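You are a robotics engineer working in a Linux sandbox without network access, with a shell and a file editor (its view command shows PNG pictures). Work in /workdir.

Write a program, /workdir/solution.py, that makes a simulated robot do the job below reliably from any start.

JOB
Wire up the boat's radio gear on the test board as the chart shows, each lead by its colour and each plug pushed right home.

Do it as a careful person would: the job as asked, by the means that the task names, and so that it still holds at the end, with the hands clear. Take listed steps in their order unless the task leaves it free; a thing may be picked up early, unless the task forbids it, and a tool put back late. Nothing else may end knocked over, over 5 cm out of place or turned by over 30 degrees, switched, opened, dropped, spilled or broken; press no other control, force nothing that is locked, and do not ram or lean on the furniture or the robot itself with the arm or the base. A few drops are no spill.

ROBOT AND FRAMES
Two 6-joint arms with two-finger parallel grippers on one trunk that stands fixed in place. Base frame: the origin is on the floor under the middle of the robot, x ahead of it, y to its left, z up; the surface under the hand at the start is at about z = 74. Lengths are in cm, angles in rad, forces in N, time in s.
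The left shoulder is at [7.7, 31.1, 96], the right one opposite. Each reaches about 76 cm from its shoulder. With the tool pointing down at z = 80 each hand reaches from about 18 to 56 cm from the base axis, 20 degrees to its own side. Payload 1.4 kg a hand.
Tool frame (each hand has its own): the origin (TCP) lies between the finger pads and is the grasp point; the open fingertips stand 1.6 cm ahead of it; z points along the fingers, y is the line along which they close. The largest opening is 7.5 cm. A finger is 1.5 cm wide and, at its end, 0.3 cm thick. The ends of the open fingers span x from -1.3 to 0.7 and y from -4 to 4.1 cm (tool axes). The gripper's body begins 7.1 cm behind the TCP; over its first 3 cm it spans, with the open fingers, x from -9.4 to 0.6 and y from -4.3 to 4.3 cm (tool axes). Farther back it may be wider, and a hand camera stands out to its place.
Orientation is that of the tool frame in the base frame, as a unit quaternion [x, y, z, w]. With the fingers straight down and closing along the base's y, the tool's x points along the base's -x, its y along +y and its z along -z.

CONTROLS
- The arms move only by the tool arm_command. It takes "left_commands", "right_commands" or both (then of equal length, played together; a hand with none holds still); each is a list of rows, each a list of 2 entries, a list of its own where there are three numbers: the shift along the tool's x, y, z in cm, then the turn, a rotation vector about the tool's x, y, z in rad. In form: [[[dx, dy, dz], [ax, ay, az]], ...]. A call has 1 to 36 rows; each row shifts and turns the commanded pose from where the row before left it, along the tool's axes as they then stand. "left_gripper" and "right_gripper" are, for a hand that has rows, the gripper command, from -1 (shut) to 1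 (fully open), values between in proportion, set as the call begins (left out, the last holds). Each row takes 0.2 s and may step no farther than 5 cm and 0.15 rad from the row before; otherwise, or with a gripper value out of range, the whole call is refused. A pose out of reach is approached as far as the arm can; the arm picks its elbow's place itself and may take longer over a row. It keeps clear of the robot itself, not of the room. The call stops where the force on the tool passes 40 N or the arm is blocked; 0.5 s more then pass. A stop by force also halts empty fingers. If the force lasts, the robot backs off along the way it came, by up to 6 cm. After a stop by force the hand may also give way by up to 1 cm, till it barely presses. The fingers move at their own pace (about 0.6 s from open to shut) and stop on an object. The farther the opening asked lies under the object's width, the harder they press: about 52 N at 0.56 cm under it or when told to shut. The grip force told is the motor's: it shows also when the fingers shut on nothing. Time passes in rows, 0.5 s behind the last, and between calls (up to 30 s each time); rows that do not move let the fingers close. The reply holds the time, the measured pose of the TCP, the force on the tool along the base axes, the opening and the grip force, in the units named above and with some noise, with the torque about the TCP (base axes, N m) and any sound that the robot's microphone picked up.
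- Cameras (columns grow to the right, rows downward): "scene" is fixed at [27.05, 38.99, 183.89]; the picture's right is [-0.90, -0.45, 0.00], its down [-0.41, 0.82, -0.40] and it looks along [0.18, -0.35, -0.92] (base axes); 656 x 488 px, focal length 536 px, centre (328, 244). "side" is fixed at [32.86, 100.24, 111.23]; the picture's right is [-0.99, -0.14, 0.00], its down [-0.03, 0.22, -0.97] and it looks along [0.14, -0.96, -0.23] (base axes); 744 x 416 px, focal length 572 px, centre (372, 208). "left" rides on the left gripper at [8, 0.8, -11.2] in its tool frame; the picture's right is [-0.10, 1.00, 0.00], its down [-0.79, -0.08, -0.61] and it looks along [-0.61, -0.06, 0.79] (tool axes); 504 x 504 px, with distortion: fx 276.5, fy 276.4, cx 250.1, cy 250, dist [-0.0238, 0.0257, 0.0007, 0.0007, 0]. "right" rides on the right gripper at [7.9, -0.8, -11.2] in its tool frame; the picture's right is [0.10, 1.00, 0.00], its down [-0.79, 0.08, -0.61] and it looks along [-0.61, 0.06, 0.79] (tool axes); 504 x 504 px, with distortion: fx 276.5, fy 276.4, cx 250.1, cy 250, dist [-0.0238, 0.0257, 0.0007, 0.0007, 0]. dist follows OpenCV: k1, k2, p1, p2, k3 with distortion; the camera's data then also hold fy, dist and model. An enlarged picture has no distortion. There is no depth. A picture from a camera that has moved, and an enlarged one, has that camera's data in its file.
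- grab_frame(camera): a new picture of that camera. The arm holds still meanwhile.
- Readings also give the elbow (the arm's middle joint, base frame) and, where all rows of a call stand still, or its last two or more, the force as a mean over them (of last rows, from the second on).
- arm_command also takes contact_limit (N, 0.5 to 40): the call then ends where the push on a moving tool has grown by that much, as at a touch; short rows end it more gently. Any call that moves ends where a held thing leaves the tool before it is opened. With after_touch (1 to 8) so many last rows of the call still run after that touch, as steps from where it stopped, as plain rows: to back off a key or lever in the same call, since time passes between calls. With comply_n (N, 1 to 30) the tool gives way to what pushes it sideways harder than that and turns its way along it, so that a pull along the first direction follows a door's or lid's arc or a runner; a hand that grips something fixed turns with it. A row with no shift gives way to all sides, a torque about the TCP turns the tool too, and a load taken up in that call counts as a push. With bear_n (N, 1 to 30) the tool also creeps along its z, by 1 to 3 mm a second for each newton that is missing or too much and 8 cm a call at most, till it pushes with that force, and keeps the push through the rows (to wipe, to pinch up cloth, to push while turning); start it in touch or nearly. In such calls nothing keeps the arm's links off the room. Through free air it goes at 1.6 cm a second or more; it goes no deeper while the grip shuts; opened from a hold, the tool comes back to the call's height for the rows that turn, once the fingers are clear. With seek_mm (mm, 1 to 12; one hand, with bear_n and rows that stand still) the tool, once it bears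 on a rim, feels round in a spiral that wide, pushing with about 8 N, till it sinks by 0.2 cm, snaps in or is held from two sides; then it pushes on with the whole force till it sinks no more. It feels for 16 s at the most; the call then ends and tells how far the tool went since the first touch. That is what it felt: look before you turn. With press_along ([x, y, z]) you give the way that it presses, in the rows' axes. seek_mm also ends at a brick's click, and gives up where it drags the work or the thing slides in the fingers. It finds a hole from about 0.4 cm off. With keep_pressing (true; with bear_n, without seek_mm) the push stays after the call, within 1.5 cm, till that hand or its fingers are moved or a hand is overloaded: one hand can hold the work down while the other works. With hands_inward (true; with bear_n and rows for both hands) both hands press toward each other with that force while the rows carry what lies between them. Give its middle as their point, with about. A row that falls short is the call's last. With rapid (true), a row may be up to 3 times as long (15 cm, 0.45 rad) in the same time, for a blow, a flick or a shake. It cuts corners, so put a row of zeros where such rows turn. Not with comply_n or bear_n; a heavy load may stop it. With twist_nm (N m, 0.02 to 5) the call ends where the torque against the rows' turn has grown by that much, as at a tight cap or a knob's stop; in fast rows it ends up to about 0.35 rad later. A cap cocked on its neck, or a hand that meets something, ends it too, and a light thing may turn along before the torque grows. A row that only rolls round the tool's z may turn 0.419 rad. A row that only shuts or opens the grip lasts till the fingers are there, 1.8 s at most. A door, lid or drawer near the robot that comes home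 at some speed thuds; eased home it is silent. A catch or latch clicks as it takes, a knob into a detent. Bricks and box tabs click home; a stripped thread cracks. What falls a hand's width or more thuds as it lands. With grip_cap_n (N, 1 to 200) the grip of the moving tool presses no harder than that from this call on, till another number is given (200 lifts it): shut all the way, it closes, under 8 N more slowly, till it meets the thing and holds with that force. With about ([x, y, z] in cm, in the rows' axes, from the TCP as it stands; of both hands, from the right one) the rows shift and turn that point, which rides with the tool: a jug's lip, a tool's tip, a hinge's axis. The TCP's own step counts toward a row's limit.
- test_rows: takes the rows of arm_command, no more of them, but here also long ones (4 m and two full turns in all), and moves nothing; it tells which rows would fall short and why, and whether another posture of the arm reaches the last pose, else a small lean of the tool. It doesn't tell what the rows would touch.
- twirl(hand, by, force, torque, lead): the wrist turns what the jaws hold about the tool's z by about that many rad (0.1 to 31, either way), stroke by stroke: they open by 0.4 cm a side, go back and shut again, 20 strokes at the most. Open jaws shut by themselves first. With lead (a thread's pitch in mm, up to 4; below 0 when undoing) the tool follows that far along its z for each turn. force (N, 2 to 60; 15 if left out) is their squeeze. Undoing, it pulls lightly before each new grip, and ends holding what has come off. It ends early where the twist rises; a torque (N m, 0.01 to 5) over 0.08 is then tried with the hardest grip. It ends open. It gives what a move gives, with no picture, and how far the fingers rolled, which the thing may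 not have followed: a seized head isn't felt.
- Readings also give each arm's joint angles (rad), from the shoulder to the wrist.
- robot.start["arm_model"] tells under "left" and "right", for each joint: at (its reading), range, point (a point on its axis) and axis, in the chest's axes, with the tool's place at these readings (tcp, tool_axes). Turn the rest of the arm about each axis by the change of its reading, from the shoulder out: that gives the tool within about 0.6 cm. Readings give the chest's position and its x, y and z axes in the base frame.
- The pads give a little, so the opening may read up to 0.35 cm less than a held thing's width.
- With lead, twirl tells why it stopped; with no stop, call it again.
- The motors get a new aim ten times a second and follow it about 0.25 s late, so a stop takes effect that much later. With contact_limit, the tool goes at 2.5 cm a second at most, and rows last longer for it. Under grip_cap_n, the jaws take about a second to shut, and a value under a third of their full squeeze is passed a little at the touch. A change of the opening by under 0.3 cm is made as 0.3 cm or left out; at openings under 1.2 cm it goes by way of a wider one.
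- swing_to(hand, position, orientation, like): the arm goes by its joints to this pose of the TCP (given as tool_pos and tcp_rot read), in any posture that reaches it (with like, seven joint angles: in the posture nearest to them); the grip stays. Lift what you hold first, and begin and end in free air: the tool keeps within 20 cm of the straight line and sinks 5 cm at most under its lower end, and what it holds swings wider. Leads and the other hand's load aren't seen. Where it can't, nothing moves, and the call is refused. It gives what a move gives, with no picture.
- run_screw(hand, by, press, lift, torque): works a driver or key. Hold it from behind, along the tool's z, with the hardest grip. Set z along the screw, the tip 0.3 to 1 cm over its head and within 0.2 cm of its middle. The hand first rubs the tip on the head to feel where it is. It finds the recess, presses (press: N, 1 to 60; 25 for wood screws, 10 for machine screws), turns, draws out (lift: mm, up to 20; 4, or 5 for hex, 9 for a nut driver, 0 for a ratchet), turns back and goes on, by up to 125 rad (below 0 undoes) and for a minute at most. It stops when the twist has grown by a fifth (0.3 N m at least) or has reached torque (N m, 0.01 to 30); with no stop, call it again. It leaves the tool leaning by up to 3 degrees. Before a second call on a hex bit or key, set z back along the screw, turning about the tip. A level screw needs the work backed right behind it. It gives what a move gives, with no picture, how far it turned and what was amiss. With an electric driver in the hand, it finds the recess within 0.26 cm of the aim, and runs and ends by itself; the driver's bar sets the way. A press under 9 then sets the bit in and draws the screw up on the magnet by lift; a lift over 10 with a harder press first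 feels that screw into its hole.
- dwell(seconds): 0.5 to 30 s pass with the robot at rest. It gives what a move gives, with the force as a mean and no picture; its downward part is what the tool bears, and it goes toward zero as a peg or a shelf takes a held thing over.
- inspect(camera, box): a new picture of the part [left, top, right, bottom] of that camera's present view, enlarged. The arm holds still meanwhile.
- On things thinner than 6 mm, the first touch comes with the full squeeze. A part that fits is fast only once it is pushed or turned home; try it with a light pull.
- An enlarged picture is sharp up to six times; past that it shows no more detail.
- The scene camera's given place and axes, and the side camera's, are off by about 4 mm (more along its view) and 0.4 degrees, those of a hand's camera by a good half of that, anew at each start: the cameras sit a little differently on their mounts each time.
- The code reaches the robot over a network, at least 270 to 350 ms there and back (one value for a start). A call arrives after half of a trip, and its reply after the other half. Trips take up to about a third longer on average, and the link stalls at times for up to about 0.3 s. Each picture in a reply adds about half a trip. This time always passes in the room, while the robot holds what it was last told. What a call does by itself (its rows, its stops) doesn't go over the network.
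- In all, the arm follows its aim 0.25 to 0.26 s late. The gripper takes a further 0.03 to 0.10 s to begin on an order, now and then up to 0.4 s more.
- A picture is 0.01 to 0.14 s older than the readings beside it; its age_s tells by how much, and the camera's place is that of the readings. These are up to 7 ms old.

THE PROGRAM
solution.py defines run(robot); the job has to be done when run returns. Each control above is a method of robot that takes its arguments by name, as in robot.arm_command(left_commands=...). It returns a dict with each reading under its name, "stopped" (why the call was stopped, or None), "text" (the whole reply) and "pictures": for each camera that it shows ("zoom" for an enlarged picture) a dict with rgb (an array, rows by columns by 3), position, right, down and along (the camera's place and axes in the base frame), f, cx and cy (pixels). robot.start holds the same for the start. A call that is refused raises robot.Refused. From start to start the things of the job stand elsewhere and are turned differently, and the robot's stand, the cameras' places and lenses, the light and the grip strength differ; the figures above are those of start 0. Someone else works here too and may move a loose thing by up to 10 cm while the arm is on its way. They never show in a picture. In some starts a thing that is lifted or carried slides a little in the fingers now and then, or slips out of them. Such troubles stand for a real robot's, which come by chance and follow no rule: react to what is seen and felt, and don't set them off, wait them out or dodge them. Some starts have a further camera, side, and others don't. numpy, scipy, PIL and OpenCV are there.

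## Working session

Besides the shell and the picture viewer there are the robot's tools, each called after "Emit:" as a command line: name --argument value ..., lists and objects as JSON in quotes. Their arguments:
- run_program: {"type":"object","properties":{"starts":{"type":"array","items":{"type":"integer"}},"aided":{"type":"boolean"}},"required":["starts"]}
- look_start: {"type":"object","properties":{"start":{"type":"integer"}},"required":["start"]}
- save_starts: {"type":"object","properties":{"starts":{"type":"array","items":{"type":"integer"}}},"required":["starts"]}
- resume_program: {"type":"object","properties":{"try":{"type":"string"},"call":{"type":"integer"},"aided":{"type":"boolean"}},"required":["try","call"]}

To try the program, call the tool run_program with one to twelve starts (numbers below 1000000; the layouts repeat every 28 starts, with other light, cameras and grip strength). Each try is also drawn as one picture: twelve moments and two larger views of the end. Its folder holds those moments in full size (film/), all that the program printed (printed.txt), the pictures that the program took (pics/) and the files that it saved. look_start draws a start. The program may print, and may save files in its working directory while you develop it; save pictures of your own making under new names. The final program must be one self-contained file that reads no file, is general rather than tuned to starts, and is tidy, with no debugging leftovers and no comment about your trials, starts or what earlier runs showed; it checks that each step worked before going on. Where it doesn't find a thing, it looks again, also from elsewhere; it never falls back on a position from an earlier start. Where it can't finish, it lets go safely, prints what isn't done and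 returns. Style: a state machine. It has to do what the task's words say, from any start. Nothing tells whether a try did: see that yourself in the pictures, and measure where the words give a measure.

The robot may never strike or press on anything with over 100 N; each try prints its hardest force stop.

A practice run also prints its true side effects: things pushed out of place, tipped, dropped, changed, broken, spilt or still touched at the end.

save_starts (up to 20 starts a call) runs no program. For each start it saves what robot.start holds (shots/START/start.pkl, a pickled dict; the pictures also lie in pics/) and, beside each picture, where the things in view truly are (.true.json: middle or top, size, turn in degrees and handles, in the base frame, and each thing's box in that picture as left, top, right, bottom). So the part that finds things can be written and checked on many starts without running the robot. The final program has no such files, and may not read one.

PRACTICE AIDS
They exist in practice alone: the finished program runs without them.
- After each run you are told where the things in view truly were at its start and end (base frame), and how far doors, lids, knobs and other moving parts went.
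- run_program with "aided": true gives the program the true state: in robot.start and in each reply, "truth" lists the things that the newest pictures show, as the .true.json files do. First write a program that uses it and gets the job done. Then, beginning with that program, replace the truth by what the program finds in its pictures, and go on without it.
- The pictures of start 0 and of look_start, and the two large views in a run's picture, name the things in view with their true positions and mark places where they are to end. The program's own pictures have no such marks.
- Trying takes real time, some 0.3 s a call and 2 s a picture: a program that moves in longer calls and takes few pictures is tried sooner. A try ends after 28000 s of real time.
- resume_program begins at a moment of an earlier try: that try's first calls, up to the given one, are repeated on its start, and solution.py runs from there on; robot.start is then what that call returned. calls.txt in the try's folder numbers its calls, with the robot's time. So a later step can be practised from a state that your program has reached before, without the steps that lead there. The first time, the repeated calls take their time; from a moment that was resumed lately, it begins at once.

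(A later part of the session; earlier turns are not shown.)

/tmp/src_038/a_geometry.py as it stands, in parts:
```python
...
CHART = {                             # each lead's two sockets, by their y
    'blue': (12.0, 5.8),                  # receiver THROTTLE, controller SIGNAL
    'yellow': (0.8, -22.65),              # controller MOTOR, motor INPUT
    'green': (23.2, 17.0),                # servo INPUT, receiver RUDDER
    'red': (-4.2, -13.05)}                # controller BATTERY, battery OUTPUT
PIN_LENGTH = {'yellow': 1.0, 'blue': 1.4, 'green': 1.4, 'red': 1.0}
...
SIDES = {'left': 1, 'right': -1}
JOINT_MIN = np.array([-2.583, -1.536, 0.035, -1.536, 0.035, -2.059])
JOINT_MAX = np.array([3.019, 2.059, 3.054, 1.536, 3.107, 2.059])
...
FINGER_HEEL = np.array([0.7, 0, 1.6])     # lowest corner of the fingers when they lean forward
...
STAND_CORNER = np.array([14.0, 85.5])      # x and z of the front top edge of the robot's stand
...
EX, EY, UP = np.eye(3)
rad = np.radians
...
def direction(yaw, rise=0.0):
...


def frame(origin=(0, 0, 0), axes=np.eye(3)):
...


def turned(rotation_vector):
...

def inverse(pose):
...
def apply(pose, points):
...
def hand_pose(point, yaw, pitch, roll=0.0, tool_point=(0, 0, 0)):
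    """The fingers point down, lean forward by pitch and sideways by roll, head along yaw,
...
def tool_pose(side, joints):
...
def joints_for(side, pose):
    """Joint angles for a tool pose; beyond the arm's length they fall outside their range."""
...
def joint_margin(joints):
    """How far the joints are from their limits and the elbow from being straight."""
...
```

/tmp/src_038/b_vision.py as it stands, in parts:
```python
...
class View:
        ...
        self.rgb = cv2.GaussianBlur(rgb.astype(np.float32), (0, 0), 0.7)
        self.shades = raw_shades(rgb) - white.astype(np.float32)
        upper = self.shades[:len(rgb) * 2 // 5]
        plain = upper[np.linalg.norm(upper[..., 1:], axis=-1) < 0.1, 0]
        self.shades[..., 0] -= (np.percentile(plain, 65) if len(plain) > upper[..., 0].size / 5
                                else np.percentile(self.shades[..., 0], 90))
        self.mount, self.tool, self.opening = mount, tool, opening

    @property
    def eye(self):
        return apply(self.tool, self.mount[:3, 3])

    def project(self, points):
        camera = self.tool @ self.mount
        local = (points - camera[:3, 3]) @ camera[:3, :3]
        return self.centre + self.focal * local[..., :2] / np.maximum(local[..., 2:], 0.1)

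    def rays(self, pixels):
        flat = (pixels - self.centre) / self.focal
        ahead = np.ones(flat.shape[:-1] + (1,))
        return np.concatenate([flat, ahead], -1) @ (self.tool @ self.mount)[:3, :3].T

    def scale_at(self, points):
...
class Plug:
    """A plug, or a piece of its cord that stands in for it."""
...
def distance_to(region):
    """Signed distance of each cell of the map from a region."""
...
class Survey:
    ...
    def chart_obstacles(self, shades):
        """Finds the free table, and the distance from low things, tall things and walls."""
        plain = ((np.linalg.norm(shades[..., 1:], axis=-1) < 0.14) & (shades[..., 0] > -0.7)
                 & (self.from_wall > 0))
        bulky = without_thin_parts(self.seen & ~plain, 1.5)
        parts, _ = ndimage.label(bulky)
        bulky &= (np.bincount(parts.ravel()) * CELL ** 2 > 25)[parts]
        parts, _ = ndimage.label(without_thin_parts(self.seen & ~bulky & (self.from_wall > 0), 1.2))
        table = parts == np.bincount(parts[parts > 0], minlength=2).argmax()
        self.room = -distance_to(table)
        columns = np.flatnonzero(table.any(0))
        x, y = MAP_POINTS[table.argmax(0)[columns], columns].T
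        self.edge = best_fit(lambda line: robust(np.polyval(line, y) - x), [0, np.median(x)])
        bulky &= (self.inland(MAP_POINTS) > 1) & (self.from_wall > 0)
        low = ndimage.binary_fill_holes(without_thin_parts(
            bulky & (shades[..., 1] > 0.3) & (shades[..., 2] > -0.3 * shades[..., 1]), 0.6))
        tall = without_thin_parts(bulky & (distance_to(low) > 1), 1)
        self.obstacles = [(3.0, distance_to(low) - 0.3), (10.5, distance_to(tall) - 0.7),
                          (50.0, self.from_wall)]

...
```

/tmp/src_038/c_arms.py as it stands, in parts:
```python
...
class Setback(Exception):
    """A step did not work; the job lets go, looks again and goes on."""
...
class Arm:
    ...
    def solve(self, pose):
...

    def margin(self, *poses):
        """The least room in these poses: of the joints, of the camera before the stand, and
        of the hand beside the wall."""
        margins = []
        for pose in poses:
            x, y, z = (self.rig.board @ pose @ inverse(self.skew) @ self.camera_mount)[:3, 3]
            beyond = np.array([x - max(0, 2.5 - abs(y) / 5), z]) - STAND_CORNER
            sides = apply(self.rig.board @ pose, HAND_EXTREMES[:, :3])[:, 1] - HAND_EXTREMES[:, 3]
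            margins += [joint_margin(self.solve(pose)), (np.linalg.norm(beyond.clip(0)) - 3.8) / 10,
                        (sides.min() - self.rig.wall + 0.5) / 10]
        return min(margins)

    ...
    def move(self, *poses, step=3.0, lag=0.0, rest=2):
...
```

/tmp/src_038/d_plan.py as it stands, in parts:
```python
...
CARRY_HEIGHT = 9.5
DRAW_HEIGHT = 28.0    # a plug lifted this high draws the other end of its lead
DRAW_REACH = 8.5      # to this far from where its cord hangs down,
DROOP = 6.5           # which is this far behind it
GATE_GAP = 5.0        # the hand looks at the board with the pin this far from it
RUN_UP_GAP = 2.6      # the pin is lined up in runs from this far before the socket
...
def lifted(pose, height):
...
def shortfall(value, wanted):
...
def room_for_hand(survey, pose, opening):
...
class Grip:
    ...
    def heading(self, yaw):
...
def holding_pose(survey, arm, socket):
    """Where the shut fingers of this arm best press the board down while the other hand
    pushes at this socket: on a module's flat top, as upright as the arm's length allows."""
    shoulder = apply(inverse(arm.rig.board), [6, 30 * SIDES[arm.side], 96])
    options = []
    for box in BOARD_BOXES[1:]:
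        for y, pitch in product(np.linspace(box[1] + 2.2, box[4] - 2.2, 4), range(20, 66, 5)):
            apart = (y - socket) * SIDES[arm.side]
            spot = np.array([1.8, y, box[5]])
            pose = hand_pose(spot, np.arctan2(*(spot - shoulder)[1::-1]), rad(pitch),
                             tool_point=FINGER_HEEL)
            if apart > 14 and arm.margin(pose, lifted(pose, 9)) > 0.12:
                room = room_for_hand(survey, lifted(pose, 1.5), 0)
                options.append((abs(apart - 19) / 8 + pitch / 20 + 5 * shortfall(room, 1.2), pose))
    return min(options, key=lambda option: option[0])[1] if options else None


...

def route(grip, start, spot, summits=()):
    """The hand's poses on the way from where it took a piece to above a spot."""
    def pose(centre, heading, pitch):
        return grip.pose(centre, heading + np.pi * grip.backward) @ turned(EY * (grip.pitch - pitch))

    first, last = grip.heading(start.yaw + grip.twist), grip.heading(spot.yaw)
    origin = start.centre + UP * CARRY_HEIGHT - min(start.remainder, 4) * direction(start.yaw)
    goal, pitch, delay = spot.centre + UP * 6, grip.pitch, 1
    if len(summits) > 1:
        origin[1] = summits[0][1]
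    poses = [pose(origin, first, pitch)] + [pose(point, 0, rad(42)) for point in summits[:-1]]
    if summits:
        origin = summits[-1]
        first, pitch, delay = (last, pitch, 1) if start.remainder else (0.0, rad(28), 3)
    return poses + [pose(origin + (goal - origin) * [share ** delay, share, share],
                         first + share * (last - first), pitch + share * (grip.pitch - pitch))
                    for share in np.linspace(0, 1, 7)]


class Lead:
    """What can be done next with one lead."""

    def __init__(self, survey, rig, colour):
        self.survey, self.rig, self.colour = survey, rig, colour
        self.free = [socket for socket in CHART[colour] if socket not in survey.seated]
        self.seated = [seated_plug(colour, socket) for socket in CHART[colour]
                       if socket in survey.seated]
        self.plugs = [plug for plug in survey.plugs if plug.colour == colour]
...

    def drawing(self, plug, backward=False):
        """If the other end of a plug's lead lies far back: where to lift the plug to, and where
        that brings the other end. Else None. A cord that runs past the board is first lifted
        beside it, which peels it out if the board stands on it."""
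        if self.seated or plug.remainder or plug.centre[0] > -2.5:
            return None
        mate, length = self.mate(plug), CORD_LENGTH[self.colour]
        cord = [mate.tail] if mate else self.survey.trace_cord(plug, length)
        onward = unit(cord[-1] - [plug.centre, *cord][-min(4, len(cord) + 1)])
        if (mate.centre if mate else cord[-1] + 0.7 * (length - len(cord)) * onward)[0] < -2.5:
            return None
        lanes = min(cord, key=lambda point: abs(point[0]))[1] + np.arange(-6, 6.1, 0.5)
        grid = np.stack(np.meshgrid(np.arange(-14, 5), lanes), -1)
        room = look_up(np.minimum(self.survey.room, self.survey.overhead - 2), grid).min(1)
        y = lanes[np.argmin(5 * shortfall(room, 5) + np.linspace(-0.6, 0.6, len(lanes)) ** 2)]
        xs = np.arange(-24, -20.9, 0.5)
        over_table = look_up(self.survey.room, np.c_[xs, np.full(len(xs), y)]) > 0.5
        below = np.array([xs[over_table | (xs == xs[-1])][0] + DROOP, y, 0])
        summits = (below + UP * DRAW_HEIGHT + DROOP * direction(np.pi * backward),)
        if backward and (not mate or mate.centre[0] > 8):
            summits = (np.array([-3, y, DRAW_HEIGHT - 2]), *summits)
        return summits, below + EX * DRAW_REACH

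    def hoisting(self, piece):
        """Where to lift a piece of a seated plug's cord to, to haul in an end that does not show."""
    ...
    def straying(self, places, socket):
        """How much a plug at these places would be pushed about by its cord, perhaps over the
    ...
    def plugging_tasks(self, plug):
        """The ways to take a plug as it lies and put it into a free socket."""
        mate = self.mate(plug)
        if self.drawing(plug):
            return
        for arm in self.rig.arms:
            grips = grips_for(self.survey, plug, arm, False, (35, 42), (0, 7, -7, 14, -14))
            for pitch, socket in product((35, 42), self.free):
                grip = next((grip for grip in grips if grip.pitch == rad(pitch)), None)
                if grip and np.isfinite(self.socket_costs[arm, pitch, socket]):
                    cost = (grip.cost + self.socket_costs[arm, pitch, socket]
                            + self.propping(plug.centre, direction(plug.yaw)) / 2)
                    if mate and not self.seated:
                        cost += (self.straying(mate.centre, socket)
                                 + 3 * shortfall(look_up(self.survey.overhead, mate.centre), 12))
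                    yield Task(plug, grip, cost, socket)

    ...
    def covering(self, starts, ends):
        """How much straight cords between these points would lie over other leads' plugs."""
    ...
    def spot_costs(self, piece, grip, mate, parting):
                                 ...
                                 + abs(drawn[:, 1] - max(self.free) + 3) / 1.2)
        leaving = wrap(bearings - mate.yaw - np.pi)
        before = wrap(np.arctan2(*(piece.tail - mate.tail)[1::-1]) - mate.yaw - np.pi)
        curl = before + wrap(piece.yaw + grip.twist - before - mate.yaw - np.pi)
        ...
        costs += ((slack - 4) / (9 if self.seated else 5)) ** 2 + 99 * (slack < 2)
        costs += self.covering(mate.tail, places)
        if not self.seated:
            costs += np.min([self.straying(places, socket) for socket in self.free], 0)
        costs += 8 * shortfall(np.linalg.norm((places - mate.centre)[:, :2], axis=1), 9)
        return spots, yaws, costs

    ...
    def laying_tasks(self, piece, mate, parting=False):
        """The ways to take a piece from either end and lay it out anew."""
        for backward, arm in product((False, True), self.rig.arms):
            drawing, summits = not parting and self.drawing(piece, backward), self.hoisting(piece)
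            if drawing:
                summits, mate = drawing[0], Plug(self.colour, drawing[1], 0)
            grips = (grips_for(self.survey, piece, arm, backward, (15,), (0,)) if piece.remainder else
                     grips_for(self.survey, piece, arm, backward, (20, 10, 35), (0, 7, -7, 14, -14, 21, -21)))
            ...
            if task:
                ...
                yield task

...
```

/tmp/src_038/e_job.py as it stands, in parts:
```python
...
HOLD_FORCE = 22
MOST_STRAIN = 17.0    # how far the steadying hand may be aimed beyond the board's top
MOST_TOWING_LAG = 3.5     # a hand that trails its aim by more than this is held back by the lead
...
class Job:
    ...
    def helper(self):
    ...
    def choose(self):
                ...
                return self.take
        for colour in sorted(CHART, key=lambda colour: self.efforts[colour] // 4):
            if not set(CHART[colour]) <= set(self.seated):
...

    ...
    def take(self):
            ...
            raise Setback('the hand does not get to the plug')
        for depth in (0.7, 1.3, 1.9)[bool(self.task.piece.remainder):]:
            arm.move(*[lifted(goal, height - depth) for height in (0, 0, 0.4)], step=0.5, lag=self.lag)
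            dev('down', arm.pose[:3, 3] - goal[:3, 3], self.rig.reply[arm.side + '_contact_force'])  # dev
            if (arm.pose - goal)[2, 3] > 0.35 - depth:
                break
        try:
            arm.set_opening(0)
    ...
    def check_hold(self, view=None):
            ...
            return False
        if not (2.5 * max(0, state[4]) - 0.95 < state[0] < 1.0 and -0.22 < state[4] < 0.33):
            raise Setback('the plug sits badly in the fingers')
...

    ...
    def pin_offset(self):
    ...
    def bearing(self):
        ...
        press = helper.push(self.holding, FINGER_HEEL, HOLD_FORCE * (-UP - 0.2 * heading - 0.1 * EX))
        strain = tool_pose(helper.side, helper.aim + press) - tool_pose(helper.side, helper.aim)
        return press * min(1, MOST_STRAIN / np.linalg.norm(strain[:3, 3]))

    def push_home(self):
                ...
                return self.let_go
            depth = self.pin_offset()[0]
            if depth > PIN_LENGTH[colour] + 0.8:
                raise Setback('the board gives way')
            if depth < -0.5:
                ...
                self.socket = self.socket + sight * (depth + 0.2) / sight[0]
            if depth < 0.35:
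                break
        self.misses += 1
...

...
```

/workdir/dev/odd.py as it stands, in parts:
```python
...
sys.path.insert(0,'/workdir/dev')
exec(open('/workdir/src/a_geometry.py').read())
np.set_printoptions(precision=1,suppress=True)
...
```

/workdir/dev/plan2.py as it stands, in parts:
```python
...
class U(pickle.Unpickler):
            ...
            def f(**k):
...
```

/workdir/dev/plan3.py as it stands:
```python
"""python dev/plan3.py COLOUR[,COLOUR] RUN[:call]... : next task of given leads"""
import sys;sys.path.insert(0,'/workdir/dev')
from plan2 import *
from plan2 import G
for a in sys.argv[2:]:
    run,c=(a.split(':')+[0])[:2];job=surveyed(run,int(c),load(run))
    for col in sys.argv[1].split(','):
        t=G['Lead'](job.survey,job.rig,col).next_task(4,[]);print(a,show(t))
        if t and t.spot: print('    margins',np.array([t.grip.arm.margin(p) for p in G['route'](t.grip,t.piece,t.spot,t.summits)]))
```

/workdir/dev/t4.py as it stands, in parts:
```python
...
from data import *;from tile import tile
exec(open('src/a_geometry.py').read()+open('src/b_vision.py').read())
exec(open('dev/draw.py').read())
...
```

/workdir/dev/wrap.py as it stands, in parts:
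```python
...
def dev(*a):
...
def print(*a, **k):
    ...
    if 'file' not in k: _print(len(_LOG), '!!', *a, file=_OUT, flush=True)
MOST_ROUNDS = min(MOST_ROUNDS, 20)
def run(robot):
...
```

View /workdir/v/m.png

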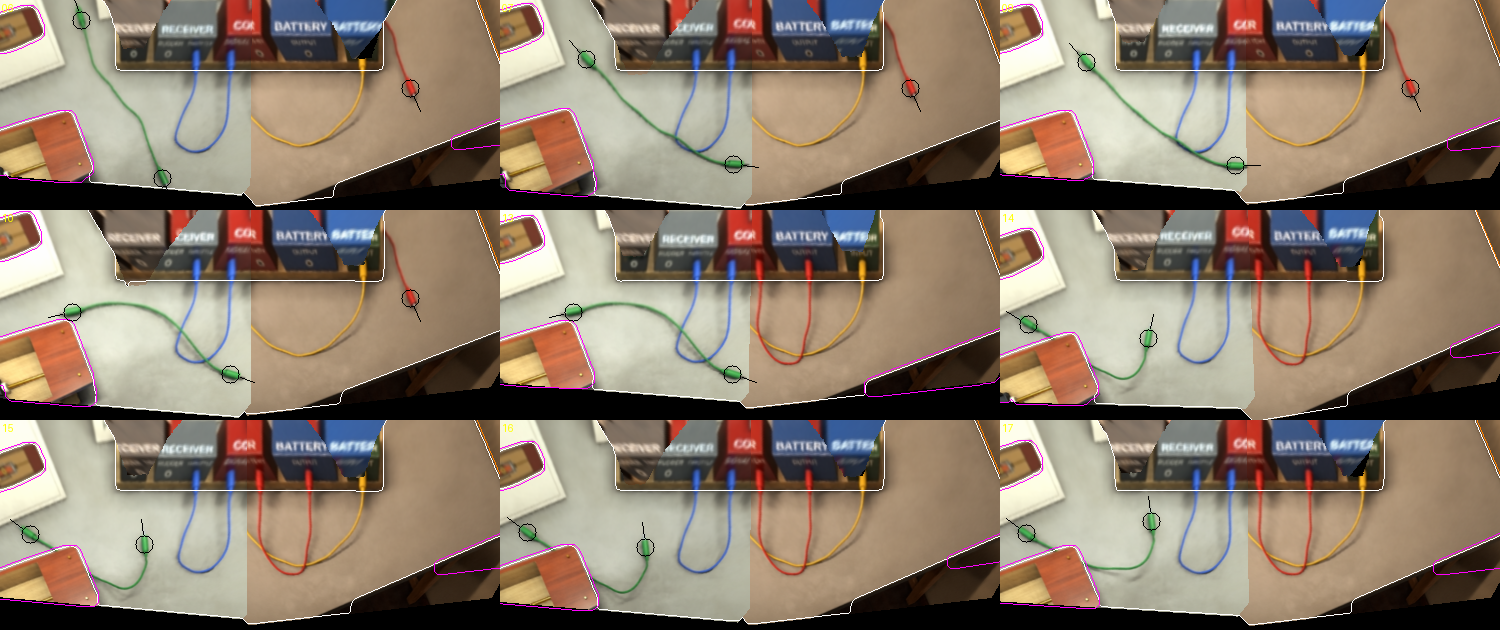

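```bash
cd /workdir; python - <<'E'
import re
def sub(f,a,b,n=1):
    s=open(f).read();assert s.count(a)>=1,(f,a);assert n!=1 or s.count(a)==1,(f,a,s.count(a));open(f,'w').write(s.replace(a,b))
A,B,C,D,E=['src/'+x for x in('a_geometry.py','b_vision.py','c_arms.py','d_plan.py','e_job.py')]
# hull
sub(B,"(10.5, distance_to(tall) - 0.7)","(10.5, distance_to(tall) - 2.0)")
# stand
sub(C,'''    def margin(self, *poses):''','''    def room_before_stand(self, reading):
        """How much nearer the robot lets the camera come to its own stand."""
        x, y, z = (reading @ self.camera_mount)[:3, 3]
        beyond = np.array([x - max(0, 2.5 - abs(y) / 5), z]) - STAND_CORNER
        return np.linalg.norm(beyond.clip(0)) - 5.4

    def margin(self, *poses):''')
sub(C,'''            x, y, z = (self.rig.board @ pose @ inverse(self.skew) @ self.camera_mount)[:3, 3]
            beyond = np.array([x - max(0, 2.5 - abs(y) / 5), z]) - STAND_CORNER
            sides''','''            stand = self.room_before_stand(self.rig.board @ pose @ inverse(self.skew))
            sides''')
sub(C,'''[joint_margin(self.solve(pose)), (np.linalg.norm(beyond.clip(0)) - 3.8) / 10,''','''[joint_margin(self.solve(pose)), (stand + 0.7) / 10,''')
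sub(C,'''    @property
    def trailing(self):''','''    @property
    def support(self):
        """The upward force on the hand."""
        return self.rig.reply[self.side + '_contact_force'][2]

    @property
    def trailing(self):''')
# plan
sub(D,'''DRAW_HEIGHT = 28.0    # a plug lifted this high draws the other end of its lead
DRAW_REACH = 8.5      # to this far from where its cord hangs down,
DROOP = 6.5           # which is this far behind it
''','''PEEL_HEIGHT = 26.0
DRAW_HEIGHT = 32.0    # a plug lifted this high draws the other end of its lead
DRAW_REACH = 15.0     # to this far from the point below it
''')
sub(D,'''        for y, pitch in product(np.linspace(box[1] + 2.2, box[4] - 2.2, 4), range(20, 66, 5)):
            apart = (y - socket) * SIDES[arm.side]
            spot = np.array([1.8, y, box[5]])''','''        for x, y, pitch in product((1.8, 2.8), np.linspace(box[1] + 2.2, box[4] - 2.2, 4),
                                   range(20, 66, 5)):
            apart = (y - socket) * SIDES[arm.side]
            spot = np.array([x, y, box[5]])''')
sub(D,'''                room = room_for_hand(survey, lifted(pose, 1.5), 0)
                options.append((abs(apart - 19) / 8 + pitch / 20 + 5 * shortfall(room, 1.2), pose))''','''                room = room_for_hand(survey, lifted(pose, 1.2), 0)
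                options.append((abs(apart - 19) / 8 + pitch / 20 - x + 5 * shortfall(room, 1), pose))''')
s=open(D).read()
a=s.index('def route(');b=s.index('class Lead:')
s=s[:a]+'''def route(grip, start, spot, summits=()):
    """The hand's poses on the way from where it took a piece to above a spot. From the summit
    of a draw it stays high at first, so that the cord stays taut and pushes nothing back."""
    def pose(centre, heading, pitch):
        return grip.pose(centre, heading + np.pi * grip.backward) @ turned(EY * (grip.pitch - pitch))

    first, last = grip.heading(start.yaw + grip.twist), grip.heading(spot.yaw)
    origin = start.centre + UP * CARRY_HEIGHT - min(start.remainder, 4) * direction(start.yaw)
    goal, pitch, delay = spot.centre + UP * 6, grip.pitch, 1
    if len(summits) > 1:
        origin[1] = summits[0][1]
    poses = [pose(origin, first, pitch)] + [pose(point, 0, rad(42)) for point in summits[:-1]]
    if summits:
        origin = summits[-1]
        first, pitch, delay = (last, pitch, 1) if start.remainder else (0.0, rad(28), 3)
    else:
        origin[0] = min(origin[0], -6)
    return poses + [pose(origin + (goal - origin) * [share ** delay, share, share ** delay],
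                         first + share * (last - first), pitch + share * (grip.pitch - pitch))
                    for share in np.linspace(0, 1, 9)]


'''+s[b:]
open(D,'w').write(s)
sub(D,"def drawing(self, plug, backward=False):","def drawing(self, plug):")
sub(D,'''        below = np.array([xs[over_table | (xs == xs[-1])][0] + DROOP, y, 0])
        summits = (below + UP * DRAW_HEIGHT + DROOP * direction(np.pi * backward),)
        if backward and (not mate or mate.centre[0] > 8):
            summits = (np.array([-3, y, DRAW_HEIGHT - 2]), *summits)
''','''        below = np.array([xs[over_table | (xs == xs[-1])][0], y, 0])
        summits = (below + UP * DRAW_HEIGHT,)
        if not mate or mate.centre[0] > 8:
            summits = (np.array([-3, y, PEEL_HEIGHT]), *summits)
''')
sub(D,'''        mate = self.mate(plug)
        if self.drawing(plug):
            return
        for arm''','''        mate, undrawn = self.mate(plug), bool(self.drawing(plug))
        for arm''')
sub(D,'''cost = (grip.cost + self.socket_costs[arm, pitch, socket]
''','''cost = (grip.cost + self.socket_costs[arm, pitch, socket] + 8 * undrawn
''')
sub(D,'''            drawing, summits = not parting and self.drawing(piece, backward), self.hoisting(piece)
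            if drawing:
                summits, mate = drawing[0], Plug(self.colour, drawing[1], 0)
''','')
sub(D,'''        for backward, arm in product((False, True), self.rig.arms):
''','''        drawing, summits = not parting and self.drawing(piece), self.hoisting(piece)
        if drawing:
            summits, mate = drawing[0], Plug(self.colour, drawing[1], 0)
        for backward, arm in product((True,) if drawing else (False, True), self.rig.arms):
''')
sub(D,'''        costs += self.covering(mate.tail, places)
        if not self.seated:
            costs += np.min([self.straying(places, socket) for socket in self.free], 0)
''','''        costs += (bends[1] / 0.8) ** 2 + self.covering(mate.tail, places)
        if not self.seated:
            costs += np.min([self.straying(places, socket) for socket in self.free], 0)
''')
# job
sub(E,'''        for colour in sorted(CHART, key=lambda colour: self.efforts[colour] // 4):''','''        order = ['green', 'blue', 'yellow', 'red']
        if any(plug.colour == 'blue' and plug.centre[1] > 3 for plug in self.survey.plugs):
            order[:2] = 'blue', 'green'
        for colour in sorted(order, key=lambda colour: self.efforts[colour] // 4):''')
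sub(E,'''        for depth in (0.7, 1.3, 1.9)[bool(self.task.piece.remainder):]:
            arm.move(*[lifted(goal, height - depth) for height in (0, 0, 0.4)], step=0.5, lag=self.lag)
            dev('down', arm.pose[:3, 3] - goal[:3, 3], self.rig.reply[arm.side + '_contact_force'])  # dev
            if (arm.pose - goal)[2, 3] > 0.35 - depth:
                break
''','''        aim, firm = goal, 6 if self.task.piece.remainder else 3
        for depth in (0.7, 1.3, 1.9, 2.5):
            arm.move(*[lifted(aim, height - depth) for height in (0, 0, 0.4)], step=0.5, lag=self.lag)
            dev('down', arm.pose[:3, 3] - goal[:3, 3], self.rig.reply[arm.side + '_contact_force'])  # dev
            error = (arm.pose - goal)[:3, 3]
            if arm.support > (firm if error[2] > 0.35 - depth else 8):
                break
            aim = frame(error * [-0.6, -0.6, 0]) @ aim
''')
sub(E,"2.5 * max(0, state[4]) - 0.95 < state[0]","2.5 * max(0, state[4] - 0.05) - 0.72 < state[0]")
sub(E,'''        strain = tool_pose(helper.side, helper.aim + press) - tool_pose(helper.side, helper.aim)
        return press * min(1, MOST_STRAIN / np.linalg.norm(strain[:3, 3]))
''','''        for share in np.linspace(1, 0.4, 13):
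            aim = tool_pose(helper.side, helper.aim + share * press)
            if (np.linalg.norm((aim - helper.reading)[:3, 3]) < MOST_STRAIN
                    and helper.room_before_stand(aim) > 0.5):
                break
        return share * press
''')
sub(E,"MOST_STRAIN = 17.0 ","MOST_STRAIN = 18.0 ")
sub(E,'''            depth = self.pin_offset()[0]
            if depth > PIN_LENGTH[colour] + 0.8:
''','''            depth, *astray = self.pin_offset()
            if apply(helper.pose, FINGER_HEEL)[0] < 0.6:
                raise Setback('the steadying hand has slipped')
            if depth > PIN_LENGTH[colour] + 0.6:
''')
sub(E,"            if depth < 0.35:\n","            if depth < 0.35 or np.linalg.norm(astray) > 0.8:\n")
E
sed -i 's/MOST_ROUNDS = min(MOST_ROUNDS, 20)/MOST_ROUNDS = min(MOST_ROUNDS, 26)/' dev/wrap.py
./build.sh; cat dev/plan2.py; for s in 0 17 18 19 20 22 24 26 27 44 49 81; do echo -n "$s: "; grep -E '== look_over' runs/038_start$s/dev.txt | head -4 | awk '{printf $1" "}'; echo; done
```

```text
"""python dev/plan2.py RUN [call...] : look_over + choose with the CURRENT code on the recorded pictures of RUN"""
import sys,time,types,glob,re,pickle,os;sys.path.insert(0,'/workdir/dev')
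from replay import *
from data import *
G=current();G['dev']=G['dev_survey']=G['dev_task']=G['dev_state']=lambda *a:None;globals().update({k:v for k,v in G.items() if not k.startswith('__')})
class U(pickle.Unpickler):
    def persistent_load(s,n): return G[n]
def show(t):
    if not t: return None
    g=t.grip;return '%s %s %.0f %s %s back=%d op %.1f cost %.1f sock %s rem %.0f'%(t.piece.colour,t.piece.centre[:2],np.degrees(t.piece.yaw),g.arm.side,np.degrees([g.pitch,g.roll,g.twist]),g.backward,g.opening,t.cost,t.socket,t.piece.remainder)+(' spot %s %.0f summit %s'%(t.spot.centre[:2],np.degrees(t.spot.yaw),np.round(t.summits).tolist()) if t.spot else '')
P=lambda p:tuple(int(a) for a in (539-(p[1]-MAP_ORIGIN[1])/CELL,279-(p[0]-MAP_ORIGIN[0])/CELL))
def surveyed(run,call,log):
    job,st=U(open(f'{rundir(run)}/state{call}.pkl','rb')).load();n=[call]
    class R:
        Refused=KeyError
        def __getattr__(s,name):
            def f(**k):
                n[0]+=1;assert log[n[0]][0]==name,(n[0],name,log[n[0]][0]);return log[n[0]][2]
            return f
    job.rig.walls=[];job.rig.wall=-np.inf;job.tried=[];job.rig.robot=R();job.look_over();return job
if __name__=='__main__':
    run=sys.argv[1];log=load(run);calls=[int(c) for c in sys.argv[2:]] or sorted(int(re.findall(r'(\d+).pkl',f)[0]) for f in glob.glob(rundir(run)+'/state*.pkl'))
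    ims=[]
    for c in calls:
        try: job=surveyed(run,c,log)
        except (AssertionError,Setback) as e: print(c,'skip',e);continue
        t0=time.time();job.choose();t=job.task;print(c,show(t),'%.1fs'%(time.time()-t0),'wall %.1f'%job.rig.wall)
        im=draw_survey(job.survey)
        if t: cv2.circle(im,P(t.piece.centre),4,(255,255,255),-1)
        if t and t.spot: cv2.arrowedLine(im,P(t.spot.tail),P(t.spot.centre+2.5*direction(t.spot.yaw)),(255,255,255),2,tipLength=.3)
        for q in (t.summits if t else ()): cv2.circle(im,P(q),5,(255,0,255),-1)
        im=np.ascontiguousarray(im[40:260,20:520]);cv2.putText(im,str(c),(3,14),0,.5,(255,255,0));ims.append(im)
    k=min(3,len(ims))
    while len(ims)%k: ims.append(ims[0]*0)
    from PIL import Image
    Image.fromarray(np.vstack([np.hstack(ims[i:i+k]) for i in range(0,len(ims),k)])).save('/workdir/v/t.png')
0: 0 23 67 113 
17: 0 24 59 93 
18: 0 26 75 113 
19: 0 23 59 92 
20: 0 23 67 93 
22: 0 23 81 118 
24: 0 24 58 106 
26: 0 25 60 85 
27: 0 24 58 113 
44: 0 23 55 92 
49: 0 23 69 104 
81: 0 23 55 90 
```

```bash
cd /workdir; python dev/plan3.py green,red 038_start17:59 038_start19:59 038_start24:58 038_start26:60 038_start44:55 038_start81:55 038_start49:69 2>&1 | cut -c1-200
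```

```text
038_start17:59 green [-14.4  29.4] 174 left [20.  7.  0.] back=1 op 3.2 cost 4.9 sock None rem 0 spot [-15.8   3.4] -120 summit [[-3.0, 30.0, 26.0], [-22.0, 30.0, 32.0]]
    margins [0.75 0.68 0.24 0.18 0.11 0.05 0.03 0.06 0.13 0.26 0.25]
038_start17:59 red [ -5.8 -30.4] 174 right [20.  0.  0.] back=1 op 3.2 cost 5.7 sock None rem 0 spot [-15.8  -7.8] 120 summit [[-3.0, -32.0, 26.0], [-22.0, -32.0, 32.0]]
    margins [0.84 0.76 0.14 0.11 0.07 0.03 0.04 0.09 0.21 0.37 0.23]
038_start19:59 green [-6.6 31.6] -180 left [20.  7.  0.] back=1 op 2.4 cost 6.5 sock None rem 0 spot [-10.2   2. ] -144 summit [[-3.0, 30.0, 26.0], [-21.0, 30.0, 32.0]]
    margins [0.74 0.66 0.24 0.19 0.13 0.1  0.09 0.13 0.2  0.29 0.3 ]
038_start19:59 red [ -6.  -31.4] -180 right [20.  0.  0.] back=1 op 3.2 cost 5.7 sock None rem 0 spot [-8.8 -3.6] 108 summit [[-3.0, -32.0, 26.0], [-21.0, -32.0, 32.0]]
    margins [0.73 0.67 0.26 0.23 0.17 0.12 0.09 0.1  0.17 0.27 0.19]
038_start24:58 green [-6.8 35.2] 168 left [20.  7.  0.] back=1 op 3.2 cost 7.2 sock None rem 0 spot [-7.4  6.2] -156 summit [[-3.0, 32.0, 26.0], [-21.0, 32.0, 32.0]]
    margins [0.81 0.7  0.14 0.09 0.05 0.03 0.05 0.12 0.23 0.36 0.42]
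038_start24:58 red [ -9.6 -24.6] 174 right [20.  0.  0.] back=1 op 3.2 cost 6.1 sock None rem 0 spot [-7.4 -7.8] 96 summit [[-3.0, -31.0, 26.0], [-21.0, -31.0, 32.0]]
    margins [0.78 0.69 0.2  0.19 0.15 0.1  0.08 0.1  0.18 0.27 0.08]
038_start26:60 green [-4.  34.6] 174 left [35. 14. 12.] back=1 op 2.4 cost 8.0 sock None rem 0 spot [-11.6  10.4] -180 summit [[-3.0, 31.0, 26.0], [-22.0, 31.0, 32.0]]
    margins [0.79 0.65 0.06 0.04 0.03 0.06 0.12 0.24 0.41 0.53 0.11]
038_start26:60 red [-15.8 -31.4] 174 right [ 10.   0. -12.] back=1 op 3.2 cost 5.0 sock None rem 0 spot [-8.8 -5. ] 108 summit [[-3.0, -33.0, 26.0], [-22.0, -33.0, 32.0]]
    margins [0.64 0.66 0.12 0.14 0.12 0.1  0.11 0.18 0.31 0.51 0.37]
038_start44:55 green [-10.4  26. ] -174 left [20.  0.  0.] back=1 op 3.2 cost 5.2 sock None rem 0 spot [-8.8  3.4] -108 summit [[-3.0, 31.0, 26.0], [-24.0, 31.0, 32.0]]
    margins [0.79 0.63 0.28 0.28 0.25 0.21 0.2  0.22 0.29 0.38 0.27]
038_start44:55 red [ -7.6 -30.8] -162 right [20.  0.  0.] back=1 op 3.2 cost 7.0 sock None rem 0 spot [-8.8 -0.8] 120 summit [[-3.0, -29.0, 26.0], [-21.0, -29.0, 32.0]]
    margins [0.87 0.75 0.19 0.14 0.1  0.07 0.07 0.11 0.2  0.19 0.08]
038_start81:55 green [-6.4 24.2] -180 left [20.  0.  0.] back=1 op 3.2 cost 4.6 sock None rem 0 spot [-11.6   2. ] -120 summit [[-3.0, 30.0, 26.0], [-22.0, 30.0, 32.0]]
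    margins [0.76 0.68 0.28 0.25 0.2  0.16 0.15 0.18 0.26 0.38 0.26]
038_start81:55 red [-15.2 -33.6] 174 right [20.  0.  0.] back=1 op 3.2 cost 4.7 sock None rem 0 spot [-10.2  -9.2] 108 summit [[-3.0, -36.0, 26.0], [-21.0, -36.0, 32.0]]
    margins [0.66 0.69 0.26 0.24 0.19 0.15 0.13 0.16 0.24 0.36 0.19]
038_start49:69 green [-19.2  31.4] -174 left [ 10.   0. -12.] back=1 op 3.2 cost 5.7 sock None rem 0 spot [-15.8   7.6] -120 summit [[-3.0, 31.0, 26.0], [-22.0, 31.0, 32.0]]
    margins [0.69 0.68 0.24 0.2  0.14 0.1  0.11 0.16 0.28 0.47 0.33]
038_start49:69 red [ -6.  -29.4] -168 right [20.  0.  0.] back=1 op 3.2 cost 5.6 sock None rem 0 spot [-10.2  -3.6] 132 summit [[-3.0, -30.0, 26.0], [-21.0, -30.0, 32.0]]
    margins [0.82 0.8  0.13 0.11 0.07 0.05 0.07 0.14 0.28 0.47 0.39]
```

```bash
cd /workdir; cat > /tmp/sm.py <<'E'
import sys;sys.path.insert(0,'/workdir/dev')
from plan2 import *
np.set_printoptions(precision=2,suppress=True,linewidth=200)
for side,lane in(('left',15),('left',30),('left',5)):
  for bx in (22,25,28):
    print(side,lane,bx,*['%d:%.2f(%d)'%(p,joint_margin(j),np.argmin(np.minimum(j-JOINT_MIN,JOINT_MAX-j))) for p in (15,22,28,35,42,50) for j in [joints_for(side,hand_pose([bx,lane,106],0,rad(p),tool_point=FINGER_HEEL))]])
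E
python /tmp/sm.py
```

```text
left 15 22 15:-0.02(3) 22:0.05(3) 28:0.10(3) 35:0.15(3) 42:0.19(3) 50:0.21(3)
left 15 25 15:0.01(3) 22:0.09(3) 28:0.16(3) 35:0.24(3) 42:0.31(3) 50:0.38(3)
left 15 28 15:0.03(3) 22:0.13(3) 28:0.21(3) 35:0.31(3) 42:0.40(3) 50:0.51(3)
left 30 22 15:-0.01(3) 22:0.07(3) 28:0.14(3) 35:0.22(3) 42:0.31(3) 50:0.40(3)
left 30 25 15:0.03(3) 22:0.12(3) 28:0.20(3) 35:0.30(3) 42:0.39(3) 50:0.50(3)
left 30 28 15:0.05(3) 22:0.16(3) 28:0.25(3) 35:0.36(3) 42:0.47(3) 50:0.59(3)
left 5 22 15:-0.06(3) 22:0.00(3) 28:0.05(3) 35:0.10(3) 42:0.15(3) 50:0.19(3)
left 5 25 15:-0.06(3) 22:0.03(3) 28:0.09(3) 35:0.17(3) 42:0.24(3) 50:0.31(3)
left 5 28 15:-0.06(3) 22:0.04(3) 28:0.13(3) 35:0.22(3) 42:0.32(3) 50:0.42(3)
```

```bash
cd /workdir; python - <<'E'
s=open('src/d_plan.py').read()
s=s.replace("(0.0, rad(28), 3)","(0.0, rad(36), 3)").replace("pitch + share * (grip.pitch - pitch))","pitch + share ** delay * (grip.pitch - pitch))")
open('src/d_plan.py','w').write(s)
E
./build.sh; python dev/plan3.py green 038_start17:59 038_start19:59 038_start24:58 038_start26:60 038_start44:55 038_start81:55 038_start49:69 2>&1 | cut -c1-200
```

```text
038_start17:59 green [-14.4  29.4] 174 left [20.  7.  0.] back=1 op 3.2 cost 4.9 sock None rem 0 spot [-17.2   2. ] -120 summit [[-3.0, 30.0, 26.0], [-22.0, 30.0, 32.0]]
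    margins [0.75 0.68 0.37 0.31 0.22 0.13 0.06 0.05 0.09 0.21 0.2 ]
038_start19:59 green [-6.6 31.6] -180 left [20.  7.  0.] back=1 op 2.4 cost 6.5 sock None rem 0 spot [-10.2   2. ] -144 summit [[-3.0, 30.0, 26.0], [-21.0, 30.0, 32.0]]
    margins [0.74 0.66 0.37 0.32 0.26 0.21 0.19 0.2  0.24 0.31 0.3 ]
038_start24:58 green [-6.8 35.2] 168 left [20.  7.  0.] back=1 op 3.2 cost 7.0 sock None rem 0 spot [-7.4  4.8] -144 summit [[-3.0, 32.0, 26.0], [-21.0, 32.0, 32.0]]
    margins [0.81 0.7  0.26 0.19 0.12 0.08 0.07 0.11 0.18 0.28 0.33]
038_start26:60 green [-4.  34.6] 174 left [35. 14. 12.] back=1 op 2.4 cost 7.7 sock None rem 0 spot [-11.6  10.4] -168 summit [[-3.0, 31.0, 26.0], [-22.0, 31.0, 32.0]]
    margins [0.79 0.65 0.15 0.1  0.07 0.06 0.1  0.18 0.31 0.48 0.21]
038_start44:55 green [-10.4  26. ] -174 left [20.  0.  0.] back=1 op 3.2 cost 5.2 sock None rem 0 spot [-8.8  3.4] -108 summit [[-3.0, 31.0, 26.0], [-24.0, 31.0, 32.0]]
    margins [0.79 0.63 0.41 0.42 0.39 0.32 0.26 0.24 0.28 0.35 0.27]
038_start81:55 green [-6.4 24.2] -180 left [20.  0.  0.] back=1 op 3.2 cost 4.6 sock None rem 0 spot [-11.6   2. ] -120 summit [[-3.0, 30.0, 26.0], [-22.0, 30.0, 32.0]]
    margins [0.76 0.68 0.4  0.38 0.32 0.25 0.2  0.2  0.25 0.36 0.26]
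038_start49:69 green [-19.2  31.4] -174 left [ 10.   0. -12.] back=1 op 3.2 cost 5.7 sock None rem 0 spot [-15.8   7.6] -120 summit [[-3.0, 31.0, 26.0], [-22.0, 31.0, 32.0]]
    margins [0.69 0.68 0.37 0.34 0.28 0.22 0.18 0.19 0.27 0.41 0.33]
```

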